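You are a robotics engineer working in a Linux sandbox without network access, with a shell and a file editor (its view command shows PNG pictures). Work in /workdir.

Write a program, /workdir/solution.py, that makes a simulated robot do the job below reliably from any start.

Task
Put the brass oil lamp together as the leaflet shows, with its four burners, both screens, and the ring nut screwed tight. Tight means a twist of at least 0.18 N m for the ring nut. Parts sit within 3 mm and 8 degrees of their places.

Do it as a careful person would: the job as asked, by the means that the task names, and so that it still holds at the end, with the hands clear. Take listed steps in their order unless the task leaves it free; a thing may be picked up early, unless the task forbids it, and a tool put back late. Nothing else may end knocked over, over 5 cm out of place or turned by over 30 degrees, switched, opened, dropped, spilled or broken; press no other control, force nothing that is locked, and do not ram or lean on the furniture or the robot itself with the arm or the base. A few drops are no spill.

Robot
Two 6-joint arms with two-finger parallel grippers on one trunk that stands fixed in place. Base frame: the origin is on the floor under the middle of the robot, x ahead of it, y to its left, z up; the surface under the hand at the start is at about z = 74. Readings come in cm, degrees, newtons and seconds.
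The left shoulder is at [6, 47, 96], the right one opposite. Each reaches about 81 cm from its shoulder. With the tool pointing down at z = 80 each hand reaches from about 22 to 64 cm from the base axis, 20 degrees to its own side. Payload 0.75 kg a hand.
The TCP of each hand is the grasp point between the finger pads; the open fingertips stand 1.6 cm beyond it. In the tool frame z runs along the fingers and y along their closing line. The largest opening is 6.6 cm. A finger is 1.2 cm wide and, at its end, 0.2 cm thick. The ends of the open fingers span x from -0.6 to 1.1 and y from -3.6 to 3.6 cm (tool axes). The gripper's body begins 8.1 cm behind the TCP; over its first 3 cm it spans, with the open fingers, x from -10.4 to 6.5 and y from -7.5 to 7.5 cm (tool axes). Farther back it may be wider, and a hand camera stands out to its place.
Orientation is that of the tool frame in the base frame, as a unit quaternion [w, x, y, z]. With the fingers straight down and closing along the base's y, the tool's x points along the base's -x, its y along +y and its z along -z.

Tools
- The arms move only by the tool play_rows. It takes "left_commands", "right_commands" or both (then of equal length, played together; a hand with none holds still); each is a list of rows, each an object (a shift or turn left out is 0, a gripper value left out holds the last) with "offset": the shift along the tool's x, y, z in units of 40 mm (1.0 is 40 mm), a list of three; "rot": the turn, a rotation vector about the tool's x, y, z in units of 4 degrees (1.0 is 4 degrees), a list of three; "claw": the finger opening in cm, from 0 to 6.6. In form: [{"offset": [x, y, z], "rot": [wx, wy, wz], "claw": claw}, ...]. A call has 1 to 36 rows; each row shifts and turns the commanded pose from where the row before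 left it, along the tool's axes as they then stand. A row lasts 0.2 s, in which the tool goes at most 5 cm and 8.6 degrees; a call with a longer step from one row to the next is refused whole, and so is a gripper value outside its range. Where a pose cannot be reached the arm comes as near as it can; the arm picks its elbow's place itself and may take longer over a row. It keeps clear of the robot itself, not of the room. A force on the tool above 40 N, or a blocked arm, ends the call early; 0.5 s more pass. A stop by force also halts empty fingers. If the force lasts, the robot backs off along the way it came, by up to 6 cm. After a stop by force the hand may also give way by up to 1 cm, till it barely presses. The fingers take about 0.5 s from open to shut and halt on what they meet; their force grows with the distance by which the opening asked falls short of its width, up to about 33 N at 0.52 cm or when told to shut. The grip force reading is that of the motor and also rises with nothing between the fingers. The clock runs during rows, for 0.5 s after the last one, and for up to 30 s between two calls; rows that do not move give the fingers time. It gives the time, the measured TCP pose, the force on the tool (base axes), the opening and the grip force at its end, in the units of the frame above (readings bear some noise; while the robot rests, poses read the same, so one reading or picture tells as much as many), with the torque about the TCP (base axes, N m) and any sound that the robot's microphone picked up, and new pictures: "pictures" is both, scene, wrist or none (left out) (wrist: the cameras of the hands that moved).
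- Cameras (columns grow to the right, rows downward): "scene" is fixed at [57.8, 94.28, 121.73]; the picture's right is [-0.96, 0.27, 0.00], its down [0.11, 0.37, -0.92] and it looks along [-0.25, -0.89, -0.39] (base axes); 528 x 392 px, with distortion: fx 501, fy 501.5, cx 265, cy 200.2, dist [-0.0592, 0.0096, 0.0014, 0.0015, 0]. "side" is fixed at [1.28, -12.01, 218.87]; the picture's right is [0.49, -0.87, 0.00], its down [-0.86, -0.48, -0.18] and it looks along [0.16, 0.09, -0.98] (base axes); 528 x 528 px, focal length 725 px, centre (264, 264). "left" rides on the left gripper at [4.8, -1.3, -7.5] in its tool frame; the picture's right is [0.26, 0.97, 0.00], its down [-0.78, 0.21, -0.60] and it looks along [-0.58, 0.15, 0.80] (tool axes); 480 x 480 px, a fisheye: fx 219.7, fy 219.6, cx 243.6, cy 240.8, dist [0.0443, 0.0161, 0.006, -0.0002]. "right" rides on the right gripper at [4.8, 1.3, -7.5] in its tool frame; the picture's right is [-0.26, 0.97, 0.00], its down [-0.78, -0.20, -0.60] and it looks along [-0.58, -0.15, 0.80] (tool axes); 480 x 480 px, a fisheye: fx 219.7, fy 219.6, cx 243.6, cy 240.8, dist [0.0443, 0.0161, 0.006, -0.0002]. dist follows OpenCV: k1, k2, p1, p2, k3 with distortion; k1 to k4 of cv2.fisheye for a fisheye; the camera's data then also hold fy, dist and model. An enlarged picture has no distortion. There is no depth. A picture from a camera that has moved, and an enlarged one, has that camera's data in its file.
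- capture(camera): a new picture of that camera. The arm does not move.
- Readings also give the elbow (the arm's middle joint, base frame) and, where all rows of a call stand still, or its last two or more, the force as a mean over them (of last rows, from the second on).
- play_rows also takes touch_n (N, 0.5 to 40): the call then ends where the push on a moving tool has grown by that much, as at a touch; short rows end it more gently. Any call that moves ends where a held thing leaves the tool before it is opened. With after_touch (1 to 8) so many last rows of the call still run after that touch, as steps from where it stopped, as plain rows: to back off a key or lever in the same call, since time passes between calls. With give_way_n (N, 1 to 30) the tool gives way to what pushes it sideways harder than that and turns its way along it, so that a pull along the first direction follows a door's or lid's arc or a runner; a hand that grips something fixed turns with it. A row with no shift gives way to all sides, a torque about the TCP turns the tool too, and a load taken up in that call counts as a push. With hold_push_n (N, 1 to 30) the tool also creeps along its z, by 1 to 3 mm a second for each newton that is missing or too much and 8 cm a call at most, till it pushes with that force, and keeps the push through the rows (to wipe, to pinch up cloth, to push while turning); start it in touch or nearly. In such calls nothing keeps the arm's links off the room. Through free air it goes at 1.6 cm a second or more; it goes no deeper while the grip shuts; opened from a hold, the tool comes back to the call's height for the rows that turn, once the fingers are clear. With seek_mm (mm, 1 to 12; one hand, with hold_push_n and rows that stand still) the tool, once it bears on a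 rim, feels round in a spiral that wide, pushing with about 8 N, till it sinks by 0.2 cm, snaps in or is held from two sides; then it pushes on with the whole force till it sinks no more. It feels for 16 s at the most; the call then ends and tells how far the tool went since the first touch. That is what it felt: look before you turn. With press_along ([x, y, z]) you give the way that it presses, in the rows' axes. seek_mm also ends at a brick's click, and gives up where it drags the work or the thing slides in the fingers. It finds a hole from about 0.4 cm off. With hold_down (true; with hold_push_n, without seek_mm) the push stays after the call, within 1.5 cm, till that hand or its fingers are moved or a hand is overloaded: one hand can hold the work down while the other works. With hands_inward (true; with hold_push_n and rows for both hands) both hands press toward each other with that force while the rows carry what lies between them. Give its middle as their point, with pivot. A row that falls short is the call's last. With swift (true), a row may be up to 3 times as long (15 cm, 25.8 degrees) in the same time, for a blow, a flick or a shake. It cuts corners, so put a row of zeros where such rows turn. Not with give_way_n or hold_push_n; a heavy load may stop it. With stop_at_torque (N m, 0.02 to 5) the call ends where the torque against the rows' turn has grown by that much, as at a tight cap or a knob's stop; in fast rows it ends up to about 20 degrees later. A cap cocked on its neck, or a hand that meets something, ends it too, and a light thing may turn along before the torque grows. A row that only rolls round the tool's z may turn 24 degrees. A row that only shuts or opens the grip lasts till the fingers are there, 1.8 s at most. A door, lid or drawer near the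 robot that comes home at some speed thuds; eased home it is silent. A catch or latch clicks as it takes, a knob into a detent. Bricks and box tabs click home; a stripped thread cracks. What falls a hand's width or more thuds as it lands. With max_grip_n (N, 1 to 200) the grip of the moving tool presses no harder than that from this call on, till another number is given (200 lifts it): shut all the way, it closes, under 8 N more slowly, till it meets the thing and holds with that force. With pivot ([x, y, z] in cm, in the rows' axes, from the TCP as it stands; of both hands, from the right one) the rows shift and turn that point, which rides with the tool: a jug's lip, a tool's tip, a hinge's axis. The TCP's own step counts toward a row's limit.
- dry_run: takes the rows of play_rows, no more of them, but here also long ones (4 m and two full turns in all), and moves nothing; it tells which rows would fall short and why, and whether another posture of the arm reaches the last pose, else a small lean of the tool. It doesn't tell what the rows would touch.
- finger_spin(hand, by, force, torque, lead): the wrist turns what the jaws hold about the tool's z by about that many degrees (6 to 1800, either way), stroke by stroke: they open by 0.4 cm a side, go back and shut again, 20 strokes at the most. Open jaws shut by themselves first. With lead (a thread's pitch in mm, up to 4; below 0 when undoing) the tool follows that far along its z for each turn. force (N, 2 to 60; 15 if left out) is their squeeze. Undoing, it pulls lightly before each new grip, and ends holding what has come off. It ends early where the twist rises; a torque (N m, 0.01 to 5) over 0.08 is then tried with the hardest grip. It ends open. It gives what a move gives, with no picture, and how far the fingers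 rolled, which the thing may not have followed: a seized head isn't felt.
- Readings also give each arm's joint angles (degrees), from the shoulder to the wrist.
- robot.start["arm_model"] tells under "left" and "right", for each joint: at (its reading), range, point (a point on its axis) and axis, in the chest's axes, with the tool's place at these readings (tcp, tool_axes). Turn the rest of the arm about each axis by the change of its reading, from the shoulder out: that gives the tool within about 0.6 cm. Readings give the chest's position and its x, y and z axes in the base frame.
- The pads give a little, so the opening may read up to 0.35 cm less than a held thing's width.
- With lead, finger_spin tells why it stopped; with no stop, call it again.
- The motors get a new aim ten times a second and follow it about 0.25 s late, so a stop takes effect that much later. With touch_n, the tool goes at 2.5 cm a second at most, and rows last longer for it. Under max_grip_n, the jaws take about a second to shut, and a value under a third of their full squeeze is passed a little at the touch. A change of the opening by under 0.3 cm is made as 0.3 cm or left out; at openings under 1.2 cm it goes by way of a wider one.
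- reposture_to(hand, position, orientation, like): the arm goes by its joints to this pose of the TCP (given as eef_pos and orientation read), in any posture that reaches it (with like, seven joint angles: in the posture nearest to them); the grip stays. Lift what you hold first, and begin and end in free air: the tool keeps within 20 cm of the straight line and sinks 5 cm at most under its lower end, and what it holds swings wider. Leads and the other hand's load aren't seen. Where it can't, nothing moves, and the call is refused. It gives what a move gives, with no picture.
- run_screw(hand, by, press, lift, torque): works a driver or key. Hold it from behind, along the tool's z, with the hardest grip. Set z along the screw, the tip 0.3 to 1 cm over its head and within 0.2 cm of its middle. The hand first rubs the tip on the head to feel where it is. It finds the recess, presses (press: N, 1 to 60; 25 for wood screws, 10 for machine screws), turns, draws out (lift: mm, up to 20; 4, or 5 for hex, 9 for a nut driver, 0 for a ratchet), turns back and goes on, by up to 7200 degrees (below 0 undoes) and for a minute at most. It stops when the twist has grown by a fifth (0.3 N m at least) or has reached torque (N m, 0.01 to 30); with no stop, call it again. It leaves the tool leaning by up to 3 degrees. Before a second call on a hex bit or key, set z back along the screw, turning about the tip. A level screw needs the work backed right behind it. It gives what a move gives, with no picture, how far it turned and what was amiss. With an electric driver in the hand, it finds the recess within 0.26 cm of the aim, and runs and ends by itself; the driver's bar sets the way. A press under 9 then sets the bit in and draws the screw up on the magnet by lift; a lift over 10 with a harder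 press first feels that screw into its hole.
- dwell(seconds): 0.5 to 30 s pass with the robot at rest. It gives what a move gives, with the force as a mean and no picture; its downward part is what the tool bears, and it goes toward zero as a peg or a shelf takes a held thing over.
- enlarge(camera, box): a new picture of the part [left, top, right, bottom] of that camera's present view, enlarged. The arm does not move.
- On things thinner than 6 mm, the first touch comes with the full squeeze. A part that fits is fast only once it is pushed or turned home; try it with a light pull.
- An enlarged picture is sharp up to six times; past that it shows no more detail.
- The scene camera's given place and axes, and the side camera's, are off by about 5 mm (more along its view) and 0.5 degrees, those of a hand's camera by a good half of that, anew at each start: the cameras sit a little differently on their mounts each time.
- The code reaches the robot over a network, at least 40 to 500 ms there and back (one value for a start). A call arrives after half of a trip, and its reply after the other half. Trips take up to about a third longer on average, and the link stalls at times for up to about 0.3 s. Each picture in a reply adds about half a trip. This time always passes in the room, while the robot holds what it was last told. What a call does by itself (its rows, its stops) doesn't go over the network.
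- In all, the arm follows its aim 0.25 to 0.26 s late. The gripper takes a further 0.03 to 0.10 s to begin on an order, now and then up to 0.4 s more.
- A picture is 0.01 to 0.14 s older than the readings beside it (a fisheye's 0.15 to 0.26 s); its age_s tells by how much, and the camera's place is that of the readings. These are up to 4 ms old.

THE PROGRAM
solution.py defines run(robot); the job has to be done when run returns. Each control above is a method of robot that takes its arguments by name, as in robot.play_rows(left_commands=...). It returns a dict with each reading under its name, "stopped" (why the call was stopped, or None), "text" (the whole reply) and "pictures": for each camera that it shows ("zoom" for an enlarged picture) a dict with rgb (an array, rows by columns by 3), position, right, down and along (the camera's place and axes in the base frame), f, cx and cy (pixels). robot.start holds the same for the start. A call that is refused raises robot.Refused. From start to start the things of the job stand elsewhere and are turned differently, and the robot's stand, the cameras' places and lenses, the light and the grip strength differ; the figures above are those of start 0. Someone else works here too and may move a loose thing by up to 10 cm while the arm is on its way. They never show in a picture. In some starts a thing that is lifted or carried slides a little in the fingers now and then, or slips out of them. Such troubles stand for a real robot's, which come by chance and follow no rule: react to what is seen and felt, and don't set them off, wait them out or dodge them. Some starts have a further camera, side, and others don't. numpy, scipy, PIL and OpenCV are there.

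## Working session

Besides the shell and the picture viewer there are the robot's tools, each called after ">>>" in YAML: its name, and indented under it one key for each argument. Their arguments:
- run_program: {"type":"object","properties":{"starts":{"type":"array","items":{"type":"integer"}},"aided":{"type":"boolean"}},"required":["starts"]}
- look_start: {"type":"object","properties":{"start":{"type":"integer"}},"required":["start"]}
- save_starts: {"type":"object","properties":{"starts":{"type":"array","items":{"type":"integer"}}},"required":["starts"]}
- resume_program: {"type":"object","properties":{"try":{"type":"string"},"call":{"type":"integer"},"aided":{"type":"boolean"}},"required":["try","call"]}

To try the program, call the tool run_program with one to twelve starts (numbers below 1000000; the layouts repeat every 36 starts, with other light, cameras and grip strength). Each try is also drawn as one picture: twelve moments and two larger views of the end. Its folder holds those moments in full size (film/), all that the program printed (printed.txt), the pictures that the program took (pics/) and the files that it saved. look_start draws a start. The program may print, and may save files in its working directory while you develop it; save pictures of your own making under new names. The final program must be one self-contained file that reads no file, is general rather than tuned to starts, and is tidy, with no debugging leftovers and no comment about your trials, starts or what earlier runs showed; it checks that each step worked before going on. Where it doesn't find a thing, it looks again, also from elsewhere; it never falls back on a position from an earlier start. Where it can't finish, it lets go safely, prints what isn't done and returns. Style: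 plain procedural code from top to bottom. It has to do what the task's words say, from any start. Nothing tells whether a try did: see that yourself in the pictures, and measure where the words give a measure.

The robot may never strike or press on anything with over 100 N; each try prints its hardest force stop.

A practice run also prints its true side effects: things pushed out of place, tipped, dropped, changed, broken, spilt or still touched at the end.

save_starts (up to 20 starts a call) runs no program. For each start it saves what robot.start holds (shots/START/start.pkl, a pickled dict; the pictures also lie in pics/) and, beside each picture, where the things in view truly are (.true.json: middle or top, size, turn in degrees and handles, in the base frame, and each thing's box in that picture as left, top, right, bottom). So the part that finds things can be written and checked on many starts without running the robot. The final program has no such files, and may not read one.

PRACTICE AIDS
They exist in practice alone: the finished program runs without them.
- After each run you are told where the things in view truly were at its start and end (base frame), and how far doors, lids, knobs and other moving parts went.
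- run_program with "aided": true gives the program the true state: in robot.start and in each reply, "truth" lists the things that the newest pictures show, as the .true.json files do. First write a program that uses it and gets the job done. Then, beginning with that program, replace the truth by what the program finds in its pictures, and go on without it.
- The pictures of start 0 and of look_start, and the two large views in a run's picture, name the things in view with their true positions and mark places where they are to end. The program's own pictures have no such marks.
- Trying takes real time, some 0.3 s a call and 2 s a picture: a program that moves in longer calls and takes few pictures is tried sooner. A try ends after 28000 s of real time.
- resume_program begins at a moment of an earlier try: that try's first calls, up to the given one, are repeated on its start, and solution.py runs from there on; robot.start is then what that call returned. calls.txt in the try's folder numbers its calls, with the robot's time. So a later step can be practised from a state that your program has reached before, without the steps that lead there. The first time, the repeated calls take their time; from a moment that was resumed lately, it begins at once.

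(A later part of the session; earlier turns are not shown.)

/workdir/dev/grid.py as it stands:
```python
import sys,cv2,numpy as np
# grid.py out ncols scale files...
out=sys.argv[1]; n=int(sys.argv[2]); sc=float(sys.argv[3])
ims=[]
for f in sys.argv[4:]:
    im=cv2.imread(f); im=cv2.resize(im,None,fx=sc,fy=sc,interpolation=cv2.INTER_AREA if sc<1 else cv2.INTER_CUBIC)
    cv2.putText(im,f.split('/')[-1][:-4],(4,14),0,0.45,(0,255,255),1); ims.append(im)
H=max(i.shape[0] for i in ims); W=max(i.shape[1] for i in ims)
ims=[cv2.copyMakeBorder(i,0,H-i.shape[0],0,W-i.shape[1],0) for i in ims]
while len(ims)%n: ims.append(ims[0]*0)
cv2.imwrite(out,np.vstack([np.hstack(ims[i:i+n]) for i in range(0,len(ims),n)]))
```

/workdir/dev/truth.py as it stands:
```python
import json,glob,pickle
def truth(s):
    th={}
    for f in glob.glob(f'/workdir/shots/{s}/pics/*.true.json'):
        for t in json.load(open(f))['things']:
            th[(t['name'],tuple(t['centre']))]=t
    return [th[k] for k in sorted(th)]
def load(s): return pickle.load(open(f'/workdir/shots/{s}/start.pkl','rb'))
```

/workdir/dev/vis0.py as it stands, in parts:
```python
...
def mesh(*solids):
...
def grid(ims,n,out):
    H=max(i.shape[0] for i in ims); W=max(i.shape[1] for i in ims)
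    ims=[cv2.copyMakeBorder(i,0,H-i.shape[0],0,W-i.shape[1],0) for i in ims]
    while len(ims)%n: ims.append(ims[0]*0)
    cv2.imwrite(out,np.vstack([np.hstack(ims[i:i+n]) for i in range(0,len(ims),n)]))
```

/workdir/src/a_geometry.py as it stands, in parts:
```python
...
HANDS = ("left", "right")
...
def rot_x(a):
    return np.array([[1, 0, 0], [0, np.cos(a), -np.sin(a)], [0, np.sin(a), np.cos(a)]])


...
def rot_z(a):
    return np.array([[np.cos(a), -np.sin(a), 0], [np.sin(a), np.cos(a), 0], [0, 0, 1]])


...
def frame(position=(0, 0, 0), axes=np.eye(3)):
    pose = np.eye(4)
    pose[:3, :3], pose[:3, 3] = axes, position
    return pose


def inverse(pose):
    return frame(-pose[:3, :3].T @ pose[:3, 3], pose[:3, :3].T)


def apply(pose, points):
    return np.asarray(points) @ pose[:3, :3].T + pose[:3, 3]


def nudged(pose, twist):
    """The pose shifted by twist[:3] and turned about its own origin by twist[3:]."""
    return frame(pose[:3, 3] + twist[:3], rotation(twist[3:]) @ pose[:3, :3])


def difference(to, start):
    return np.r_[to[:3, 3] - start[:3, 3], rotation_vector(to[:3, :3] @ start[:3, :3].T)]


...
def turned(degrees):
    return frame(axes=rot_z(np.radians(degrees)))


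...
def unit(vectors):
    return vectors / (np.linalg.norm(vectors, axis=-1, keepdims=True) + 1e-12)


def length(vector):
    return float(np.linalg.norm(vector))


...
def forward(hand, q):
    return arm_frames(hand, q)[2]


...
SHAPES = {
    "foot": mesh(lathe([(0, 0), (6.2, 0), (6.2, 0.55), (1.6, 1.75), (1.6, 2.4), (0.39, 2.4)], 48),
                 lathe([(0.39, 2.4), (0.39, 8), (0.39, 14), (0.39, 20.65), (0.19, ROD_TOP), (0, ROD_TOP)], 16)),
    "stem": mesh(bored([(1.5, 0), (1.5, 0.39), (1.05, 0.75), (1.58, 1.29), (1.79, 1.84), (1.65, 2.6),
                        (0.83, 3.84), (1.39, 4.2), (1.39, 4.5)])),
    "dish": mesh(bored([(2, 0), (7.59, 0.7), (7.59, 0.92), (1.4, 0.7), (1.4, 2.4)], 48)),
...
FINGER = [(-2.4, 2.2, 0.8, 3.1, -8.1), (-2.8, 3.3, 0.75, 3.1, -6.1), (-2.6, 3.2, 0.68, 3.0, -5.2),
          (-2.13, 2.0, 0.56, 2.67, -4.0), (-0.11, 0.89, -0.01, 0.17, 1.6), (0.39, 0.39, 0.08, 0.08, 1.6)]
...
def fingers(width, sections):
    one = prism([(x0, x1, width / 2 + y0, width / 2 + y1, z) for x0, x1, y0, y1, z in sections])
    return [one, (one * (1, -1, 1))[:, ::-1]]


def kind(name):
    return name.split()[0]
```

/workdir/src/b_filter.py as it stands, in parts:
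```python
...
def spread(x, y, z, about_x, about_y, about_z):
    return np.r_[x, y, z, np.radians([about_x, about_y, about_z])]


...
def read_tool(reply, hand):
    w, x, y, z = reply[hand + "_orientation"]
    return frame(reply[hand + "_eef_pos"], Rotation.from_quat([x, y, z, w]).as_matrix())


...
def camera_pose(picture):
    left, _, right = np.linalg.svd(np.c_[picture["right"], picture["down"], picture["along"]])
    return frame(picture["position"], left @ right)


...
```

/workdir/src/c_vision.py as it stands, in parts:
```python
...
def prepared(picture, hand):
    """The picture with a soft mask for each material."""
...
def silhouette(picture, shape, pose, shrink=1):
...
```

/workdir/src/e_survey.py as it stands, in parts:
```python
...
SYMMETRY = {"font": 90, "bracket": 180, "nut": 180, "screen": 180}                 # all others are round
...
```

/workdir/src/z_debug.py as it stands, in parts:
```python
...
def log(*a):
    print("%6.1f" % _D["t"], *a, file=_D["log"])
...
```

```bash
cd /workdir/runs/009_start7; python /workdir/dev/grid.py /workdir/dev/g.png 6 0.66 f001* f002* f007* f010* f030* f044* f046* f047* f062* f067* f011* f036*; grep -A1 -E "scan|[0-9]$" log.txt | grep -E "scan|->" | cut -c1-170 | head -70
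```

```text
  15.9 > scan left
  24.4 > scan right
  32.6 > scan left
  32.6      -> foot at [37.14  0.22 74.  ] moved [0.05 0.36 0.  ] [-0.02  0.01 -0.  ] true [36.5, 0.0, 84.5] yaw 162.0 tilt 0 err [0.64 0.23 0.05]
  32.6      -> dish at [40.95 31.7  74.  ] moved [ 0.11  0.23 -0.  ] [ 0.02 -0.04 -0.04] true [40.9, 31.0, 75.2] yaw 79.0 tilt 0 err [ 0.05  0.7  -0.  ]
  32.6      -> stem at [54.55 -3.36 73.98] moved [ 0.69 -0.28 -0.02] [-0.01 -0.01 -0.  ] true [53.0, -4.3, 76.2] yaw 172.0 tilt 0 err [1.55 0.94 0.03]
  32.6      -> burner 2 at [48.11  2.8  73.99] moved [ 0.08 -0.1  -0.01] [-0.01 -0.01  0.  ] true [46.8, 2.0, 75.6] yaw 74.0 tilt 0 err [ 1.31  0.8  -0.01]
  46.3 > scan right
  46.3      -> foot at [37.59  0.04 74.02] moved [-0.36 -0.27 -0.  ] [ 0.   -0.   -0.01] true [36.5, 0.0, 84.5] yaw 162.0 tilt 0 err [1.09 0.04 0.07]
  46.3      -> spacer at [ 40.06 -44.59  74.  ] moved [-0.3   0.35 -0.  ] [ 0.  0. -0.] true [40.7, -43.9, 75.4] yaw 6.0 tilt 0 err [-0.64 -0.69 -0.05]
  62.3 > scan left
  62.3      -> foot at [37.18 -0.11 74.03] moved [-0.16  0.38  0.  ] [-0.03  0.   -0.01] true [36.5, 0.0, 84.5] yaw 162.0 tilt 0 err [ 0.68 -0.1   0.08]
  62.3      -> dish at [40.72 31.19 74.  ] moved [-0.09 -0.01  0.  ] [-0.02 -0.01  0.03] true [40.9, 31.0, 75.2] yaw 79.0 tilt 0 err [-0.19  0.19  0.  ]
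  62.3      -> font at [56.54 11.85 73.99] moved [ 0.02 -0.   -0.01] [-0.03 -0.02  0.06] true [56.3, 11.3, 76.1] yaw -85.0 tilt 0 err [ 0.24  0.55 -0.01]
  62.3      -> burner 2 at [47.24  2.25 73.99] moved [ 0.01 -0.   -0.  ] [-0. -0.  0.] true [46.8, 2.0, 75.6] yaw 74.0 tilt 0 err [ 0.44  0.25 -0.01]
  62.3      -> burner 4 at [63.33  0.72 74.  ] moved [0.   0.04 0.01] [-0. -0. -0.] true [62.9, -0.1, 75.6] yaw -63.0 tilt 0 err [0.43 0.82 0.  ]
  74.0 > scan right
  74.0      -> foot at [36.83 -0.19 74.03] moved [-0.15 -0.11  0.  ] [ 0.   -0.01 -0.01] true [36.5, 0.0, 84.5] yaw 162.0 tilt 0 err [ 0.33 -0.19  0.08]
  74.0      -> screen 2 at [ 48.3  -17.23  74.61] moved [0.1  0.12 0.01] [ 0.3   0.32 -0.14] true [48.5, -16.5, 78.2] yaw -90.0 tilt 0 err [-0.18 -0.74  0.06]
  74.0      -> nut at [ 50.16 -34.26  75.48] moved [-0.1  -0.04  0.04] [-0.21 -0.11 -0.47] true [49.1, -31.0, 74.9] yaw -147.0 tilt 101 err [-0.49 -0.76 -0.05]
  74.0      -> stem at [53.3  -5.05 73.97] moved [ 0.06  0.06 -0.03] [0.02 0.   0.  ] true [53.0, -4.3, 76.2] yaw 172.0 tilt 0 err [ 0.3  -0.75  0.02]
  74.0      -> burner 1 at [63.37 -1.14 73.98] moved [ 0.15  0.04 -0.02] [ 0. -0.  0.] true [62.9, -0.1, 75.6] yaw -63.0 tilt 0 err [ 0.47 -1.04 -0.02]
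```

View /workdir/dev/g.png

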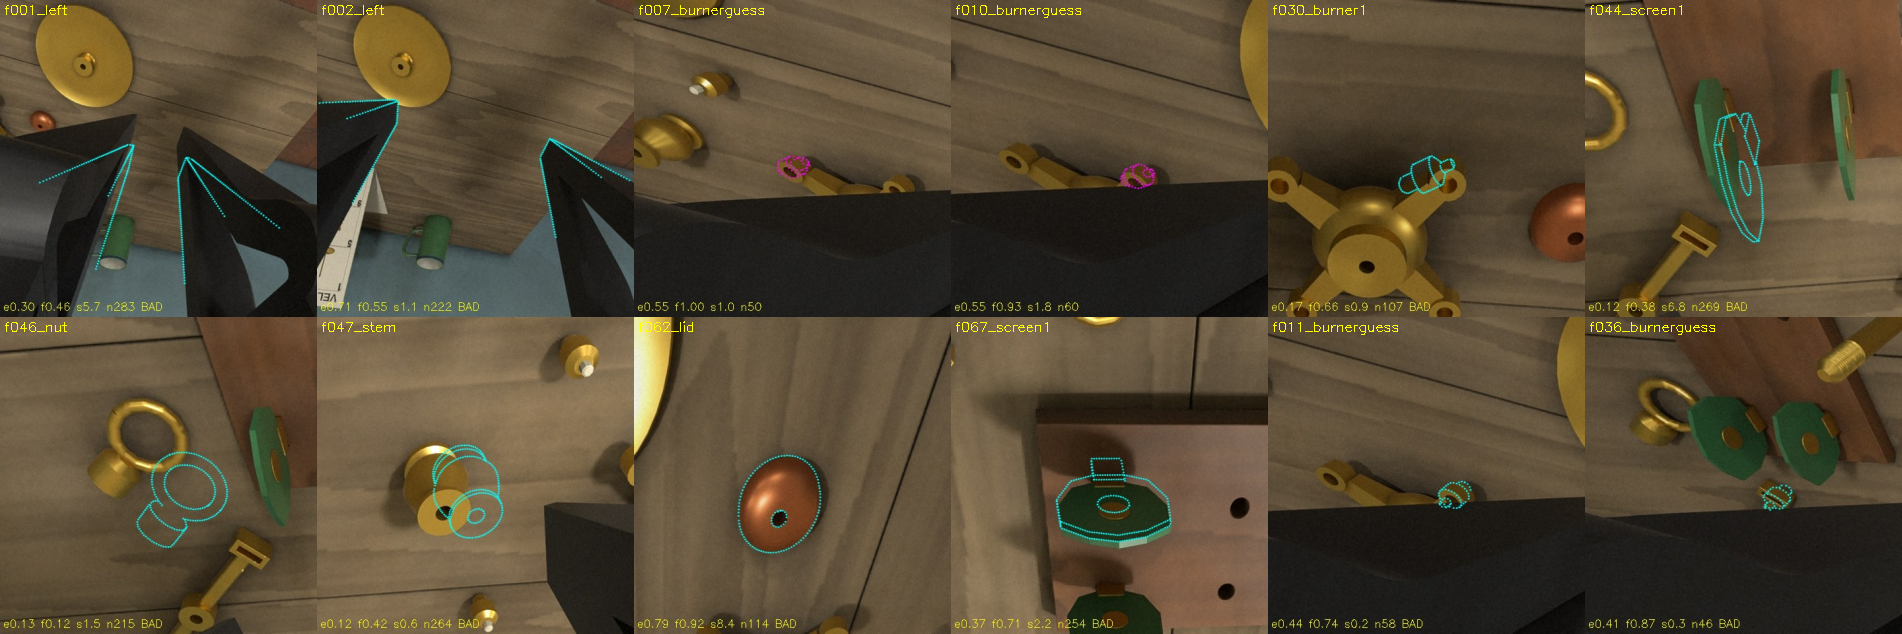

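```bash
cd /workdir/dev; cat > lib.py <<'E'
import glob,sys,os
sys.path.insert(0,'/workdir/dev')
exec(''.join(open(f).read() for f in sorted(glob.glob('/workdir/src/[a-h]_*.py'))))
import pickle,json
from truth import truth,load
np.set_printoptions(precision=2,suppress=True,linewidth=200)
KEY={"lamp foot": "foot", "baluster stem": "stem", "drip dish": "dish", "oil font": "font", "copper lid": "lid", "screen bracket": "bracket",
        "ball spacer": "spacer", "ring nut": "nut", "wick burner": "burner", "green screen": "screen", "burner holder": "holder", "leaflet": "leaflet"}
def true_pose(t):
    k=KEY[t['name']]; R=rot_z(np.radians(t['yaw']+(45 if k=='font' else 90 if k=='leaflet' else 0)))@rot_x(np.radians(t['tilt']))
    M=frame(np.array(t['centre'])-R@SHAPES[k]['middle'],R)
    if t['tilt']==0 and abs(M[2,3]-74)<.15: M[2,3]=74
    return M
E
cat > g1.py <<'E'
from lib import *
from scipy.optimize import least_squares
for run in sys.argv[1:]:
    s=int(run.split('start')[1]); F=pickle.load(open(f'/workdir/runs/{run}/fits.pkl','rb')); st=load(s%36)
    N=pickle.load(open(f'/workdir/runs/{run}/state_end.pkl','rb'))[0]
    T=[(KEY[t['name']],true_pose(t)) for t in truth(s%36)]
    for h in HANDS:
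        K=N['camera '+h]['pose']; D=[]
        for name,p,M,H,b,q in F:
            if p['hand']!=h: continue
            x=np.linalg.solve(H+np.diag([.1]*3+[30]*3),b); Mm=nudged(M,x); W=forward(h,q)@K@Mm
            k,Tt=min([t for t in T if t[0]==kind(name)],key=lambda t:length(t[1][:3,3]-W[:3,3]))
            if length(Tt[:3,3]-W[:3,3])>4: continue
            sym=SYMMETRY.get(k,1); Tt=min([Tt@turned(a) for a in range(0,360,sym)],key=lambda A:length(difference(A,W)[3:]))
            D.append((k,p,Mm,H,q,Tt))
        def res(z):
            o=[]
            for k,p,Mm,H,q,Tt in D:
                C=forward(h,q+np.radians(z[:6]))@nudged(K,spread(*z[6:])); P=inverse(C)@Tt; c=SHAPES[k]['cloud'].mean(0)
                a,b=apply(Mm,c),apply(P,c); d=C[:3,:3]@(unit(a)*length(b)-b); 
                o.append(np.r_[d,length(a)-length(b),np.degrees(C[:3,:3]@difference(Mm,P)[3:]),length(b)])
            return np.array(o)
        r=least_squares(lambda z:np.r_[res(z)[:,:3].ravel()/.08,z[:6]/3,z[6:9]/.1,z[9:]/.3],np.zeros(12),loss='soft_l1'); e=res(r.x)
        print(run,h,r.x,'rms',np.sqrt((e[:,:3]**2).sum(1).mean()).round(3))
        if os.environ.get('V'):
            for (k,p,Mm,H,q,Tt),x in zip(D,e): print('  ',p['id'],'%-8s'%k,int(p['f']),x[:3],'depth %.2f of %.0f'%(x[3],x[7]),x[4:7],'sd',np.sqrt(np.diag(np.linalg.inv(H+np.diag([.1]*3+[30]*3))))*[1,1,1,57,57,57])
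E
V=1 python g1.py 009_start0; python g1.py 009_start7
```

```text
009_start0 left [ 0.1   0.63 -0.62  0.14  1.16 -0.6   0.02  0.15 -0.06 -0.08 -0.26 -0.08] rms 0.074
   6 dish     576 [ 0.01  0.14 -0.02] depth -0.07 of 39 [-0.46 -0.69  1.25] sd [0.02 0.04 0.04 0.51 0.48 0.46]
   7 font     685 [-0.01 -0.04  0.02] depth -0.28 of 45 [-0.1  -0.06 -0.5 ] sd [0.06 0.05 0.07 0.32 0.25 0.29]
   8 burner   316 [-0.1  -0.03  0.01] depth 0.42 of 46 [-2.67 -1.75  0.65] sd [0.66 0.79 0.68 1.9  4.31 4.44]
   9 burner   305 [-0.08 -0.02 -0.  ] depth 1.03 of 50 [-1.34 -1.69  0.9 ] sd [0.97 0.84 0.88 2.94 4.66 5.47]
   9 burner   305 [-0.05 -0.01 -0.01] depth 2.47 of 50 [86.28 28.68 -0.11] sd [1.07 0.88 0.94 6.41 3.19 4.79]
   10 burner   507 [-0.04 -0.01 -0.01] depth 1.08 of 56 [79.38 39.95 -0.01] sd [0.86 0.49 0.76 4.71 2.48 3.45]
   10 burner   507 [-0.05 -0.01 -0.01] depth 1.47 of 56 [-0.56 -1.76  1.  ] sd [0.75 0.43 0.66 1.94 3.56 4.74]
   11 lid      1015 [-0.02  0.09 -0.05] depth 0.01 of 48 [-0.05  0.35  1.16] sd [0.13 0.11 0.28 1.62 2.18 2.59]
   21 font     542 [-0.03 -0.1  -0.02] depth 0.06 of 37 [-0.01 -0.58 -0.38] sd [0.04 0.05 0.08 0.51 0.52 0.49]
   22 nut      643 [ 0.1  -0.1   0.07] depth 0.37 of 41 [-0.73  0.14  0.1 ] sd [0.08 0.14 0.16 2.84 1.51 1.42]
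   23 lid      1033 [ 0.03 -0.04  0.  ] depth 0.22 of 45 [-0.13 -0.31  1.47] sd [0.06 0.05 0.14 0.94 1.59 1.23]
   24 burner   691 [-0.   -0.07  0.01] depth 0.21 of 37 [-1.37 -1.    1.36] sd [0.06 0.29 0.28 0.9  2.08 1.83]
   25 burner   897 [ 0.01 -0.    0.01] depth 0.21 of 39 [-0.3  -0.53  0.79] sd [0.08 0.22 0.34 0.86 3.14 2.59]
   26 foot     479 [ 0.06 -0.04  0.01] depth 0.06 of 38 [ 0.53 -0.18  0.53] sd [0.02 0.06 0.04 0.11 0.28 0.49]
   27 spacer   575 [ 0.06  0.04 -0.01] depth -0.96 of 59 [81.26 39.68  0.6 ] sd [0.42 0.19 0.4  2.57 1.13 1.68]
   27 spacer   575 [ 0.05  0.05 -0.03] depth 0.24 of 59 [-0.32 -1.02  1.49] sd [0.37 0.18 0.36 1.45 1.96 2.58]
   43 font     938 [-0.01 -0.01  0.01] depth 0.07 of 44 [-0.19  0.15 -0.55] sd [0.03 0.05 0.09 0.28 0.29 0.26]
   44 lid      743 [ 0.05  0.01 -0.01] depth 0.29 of 39 [-0.04  0.3   0.32] sd [0.02 0.07 0.08 0.71 1.06 0.87]
   45 burner   921 [ 0.02 -0.03  0.01] depth 1.16 of 50 [-0.05 -0.08  0.72] sd [0.22 0.28 0.53 1.36 5.35 3.09]
   46 burner   1066 [-0.02  0.    0.01] depth 1.07 of 51 [-0.06 -0.06  0.74] sd [0.15 0.24 0.58 1.47 6.3  3.66]
   47 burner   1183 [-0.    0.01 -0.01] depth 1.09 of 51 [ 0.03 -0.2  -0.02] sd [0.04 0.19 0.58 1.5  6.76 3.93]
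   48 stem     748 [ 0.01 -0.   -0.01] depth -0.18 of 51 [-0.42  0.39 -0.04] sd [0.12 0.12 0.18 0.55 1.64 1.08]
   48 stem     748 [-0.   -0.04  0.03] depth 0.55 of 51 [ 45.78 -65.23  -0.46] sd [0.17 0.16 0.25 2.26 1.25 1.62]
009_start0 right [ 0.11  0.13 -0.24 -0.72  1.05  2.04 -0.03 -0.04  0.01 -0.05 -0.16  0.04] rms 0.072
   13 bracket  424 [0.08 0.03 0.02] depth -0.12 of 40 [-0.28 -0.19  0.35] sd [0.03 0.08 0.06 0.7  0.8  1.03]
   14 nut      284 [0.09 0.   0.04] depth 0.92 of 56 [-1.16  3.1   0.44] sd [0.65 0.44 0.53 1.67 1.08 1.66]
   17 burner   992 [-0.06 -0.05 -0.04] depth 0.13 of 43 [ 0.12 -0.38 -1.79] sd [0.13 0.18 0.38 0.91 3.55 3.32]
   17 burner   992 [0.06 0.01 0.03] depth 0.90 of 43 [ 35.1  -67.81  -1.47] sd [0.15 0.19 0.42 4.08 2.39 4.28]
   18 screen   287 [-0.1   0.05 -0.  ] depth -0.08 of 46 [ 0.41 -0.02 -0.68] sd [0.47 0.4  0.48 1.32 1.51 1.65]
   19 screen   638 [-0.08  0.02 -0.02] depth -0.21 of 43 [ 0.49 -0.63 -0.2 ] sd [0.15 0.16 0.2  0.63 0.59 0.6 ]
   29 screen   790 [-0.03  0.04 -0.01] depth -0.07 of 34 [-0.5  -0.12  0.03] sd [0.03 0.18 0.23 1.08 0.27 0.22]
   30 screen   794 [-0.02  0.03 -0.01] depth -0.09 of 35 [-0.49 -0.57  0.07] sd [0.05 0.12 0.16 0.54 0.25 0.25]
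   31 nut      802 [ 0.04 -0.09 -0.01] depth 0.19 of 39 [-1.24  1.15  0.01] sd [0.03 0.11 0.15 0.98 0.78 0.42]
   32 spacer   1033 [ 0.07 -0.01  0.05] depth -0.14 of 46 [-0.6  -0.94 -2.51] sd [0.1  0.08 0.23 0.78 2.63 2.15]
   33 burner   811 [-0.03 -0.01 -0.01] depth 0.33 of 42 [ 0.19 -1.   -1.82] sd [0.17 0.26 0.39 0.99 3.05 2.45]
   34 burner   804 [-0.01 -0.03  0.01] depth 0.23 of 43 [-0.51 -0.76 -2.11] sd [0.23 0.22 0.39 0.99 3.02 2.38]
   50 bracket  482 [ 0.07  0.02 -0.04] depth 0.41 of 46 [-0.61  0.04  0.39] sd [0.14 0.19 0.21 1.01 0.63 0.51]
   51 screen   1070 [-0.02  0.    0.01] depth 0.06 of 45 [0.3  0.05 0.07] sd [0.06 0.1  0.2  0.47 0.56 0.48]
   52 screen   959 [-0.02  0.01  0.01] depth 0.07 of 41 [ 0.17 -0.11  0.07] sd [0.07 0.12 0.19 0.39 0.54 0.51]
   53 nut      1183 [ 0.05 -0.03 -0.05] depth 0.17 of 53 [-1.16  1.97 -0.15] sd [0.04 0.09 0.33 0.36 0.41 0.72]
   54 spacer   750 [-0.03  0.02  0.01] depth -0.12 of 38 [-0.71 -0.12 -1.56] sd [0.04 0.13 0.14 0.68 1.41 0.91]
   55 burner   652 [-0.04 -0.01  0.01] depth 0.18 of 38 [-0.19 -0.58 -1.65] sd [0.07 0.31 0.28 0.99 2.27 1.6 ]
009_start7 left [ 0.5   0.64 -0.74 -0.95  0.78  0.03  0.    0.14 -0.09  0.01 -0.26 -0.06] rms 0.115
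009_start7 right [ 0.22  0.74 -0.6  -2.05  2.6  -1.95 -0.21  0.01  0.02 -0.02 -0.07 -0.04] rms 0.118
```

```bash
cd /workdir/dev; python - <<'E'
from lib import *
A=[];ims=[]
for s in range(36):
    st=load(s)
    for h in HANDS:
        p=prepared(st['pictures'][h],h); M=inverse(camera_pose(p))@read_tool(st,h)
        m=cv2.erode(silhouette(p,mesh(*fingers(6.6,[(-1.,1.4,.3,1.3,-.8)]+FINGER[-2:])),M),np.ones((13,13),np.uint8))>0
        r,g,b=p['smooth'][m].T; A.append(np.c_[np.log(((r+g)/2+4)/(b+4)),g,p['dark'][m]])
A=np.concatenate(A); print(np.percentile(A,[5,25,50,75,90,95],axis=0))
import glob
for f in ('009_start7/pics/002','009_start0/pics/002','009_start7/pics/004'):
    fn=glob.glob('/workdir/runs/'+f+'*.png')[0]; p=prepared({'rgb':cv2.imread(fn)[...,::-1].copy()},'left')
    ims+=[p['rgb'][...,::-1],(np.dstack([p['dark'],p['table'],p['brass']])*255).astype(np.uint8)]
for f in sorted(glob.glob('/workdir/runs/009_start7/pics/*_right.png'))[1:4]:
    p=prepared({'rgb':cv2.imread(f)[...,::-1].copy()},'left')
    ims+=[p['rgb'][...,::-1],(np.clip(np.dstack([p['dark']*.5+p['paper']+p['copper'],p['table']*.5+p['green']+p['paper'],p['brass']+p['wood']*.5+p['paper']+p['copper']]),0,1)*255).astype(np.uint8)]
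from vis0 import grid; grid([cv2.resize(i,(400,400),interpolation=cv2.INTER_AREA) for i in ims],4,'g.png')
E
grep -h guess ../runs/009_start*/log.txt | grep -v BAD | awk '{print $7,$9,$10,$11,$12}' | sort | tr '\n' ';'
```

```text
[[ 0.1  20.88  0.1 ]
 [ 0.16 26.73  0.47]
 [ 0.21 34.41  0.74]
 [ 0.25 42.47  0.89]
 [ 0.3  47.52  0.95]
 [ 0.33 50.85  0.97]]
bracket e0.77 f0.99 s0.7 n293;bracket e0.82 f1.00 s3.6 n197;burner e0.51 f0.64 s2.9 n92;burner e0.53 f0.70 s0.5 n20;burner e0.54 f0.79 s2.2 n84;burner e0.54 f0.95 s0.9 n50;burner e0.54 f1.00 s0.6 n34;burner e0.55 f0.93 s1.8 n60;burner e0.55 f1.00 s1.0 n50;burner e0.58 f0.78 s2.1 n112;burner e0.61 f0.84 s0.5 n26;burner e0.62 f0.87 s1.4 n39;burner e0.63 f0.82 s1.0 n39;burner e0.65 f0.70 s0.1 n24;burner e0.66 f0.84 s1.7 n38;burner e0.67 f0.69 s0.1 n27;burner e0.67 f0.86 s1.6 n98;burner e0.70 f0.74 s0.3 n37;burner e0.72 f0.73 s0.2 n38;burner e0.72 f0.89 s2.0 n101;burner e0.73 f0.63 s0.7 n94;burner e0.73 f0.69 s0.8 n113;burner e0.73 f0.73 s0.3 n92;burner e0.78 f0.79 s0.5 n95;dish e0.81 f0.98 s1.1 n244;dish e0.84 f0.99 s1.5 n358;font e0.76 f0.98 s0.7 n281;font e0.79 f1.00 s0.5 n330;foot e0.73 f0.99 s1.0 n138;foot e0.78 f0.98 s1.3 n278;lid e0.81 f0.87 s0.5 n140;lid e0.82 f0.87 s0.7 n77;lid e0.83 f0.95 s0.3 n115;nut e0.58 f0.79 s1.1 n82;nut e0.77 f0.89 s0.9 n46;nut e0.83 f1.00 s1.9 n202;screen e0.69 f0.90 s0.4 n144;screen e0.70 f0.91 s0.4 n174;screen e0.71 f0.89 s1.0 n162;screen e0.72 f0.88 s0.9 n72;screen e0.73 f0.88 s0.4 n253;screen e0.74 f0.90 s0.5 n260;screen e0.79 f0.85 s0.3 n250;spacer e0.54 f0.81 s1.5 n92;spacer e0.55 f0.75 s1.7 n45;spacer e0.61 f0.97 s1.0 n83;spacer e0.78 f0.98 s0.4 n76;spacer e0.80 f0.98 s0.5 n241;stem e0.50 f0.93 s1.0 n155;stem e0.66 f0.95 s2.4 n86;stem e0.66 f0.97 s0.3 n152;stem e0.71 f0.98 s0.5 n82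;stem e0.78 f0.97 s0.3 n268;Traceback (most recent call last):
  File "<stdin>", line 12, in <module>
IndexError: list index out of range
```

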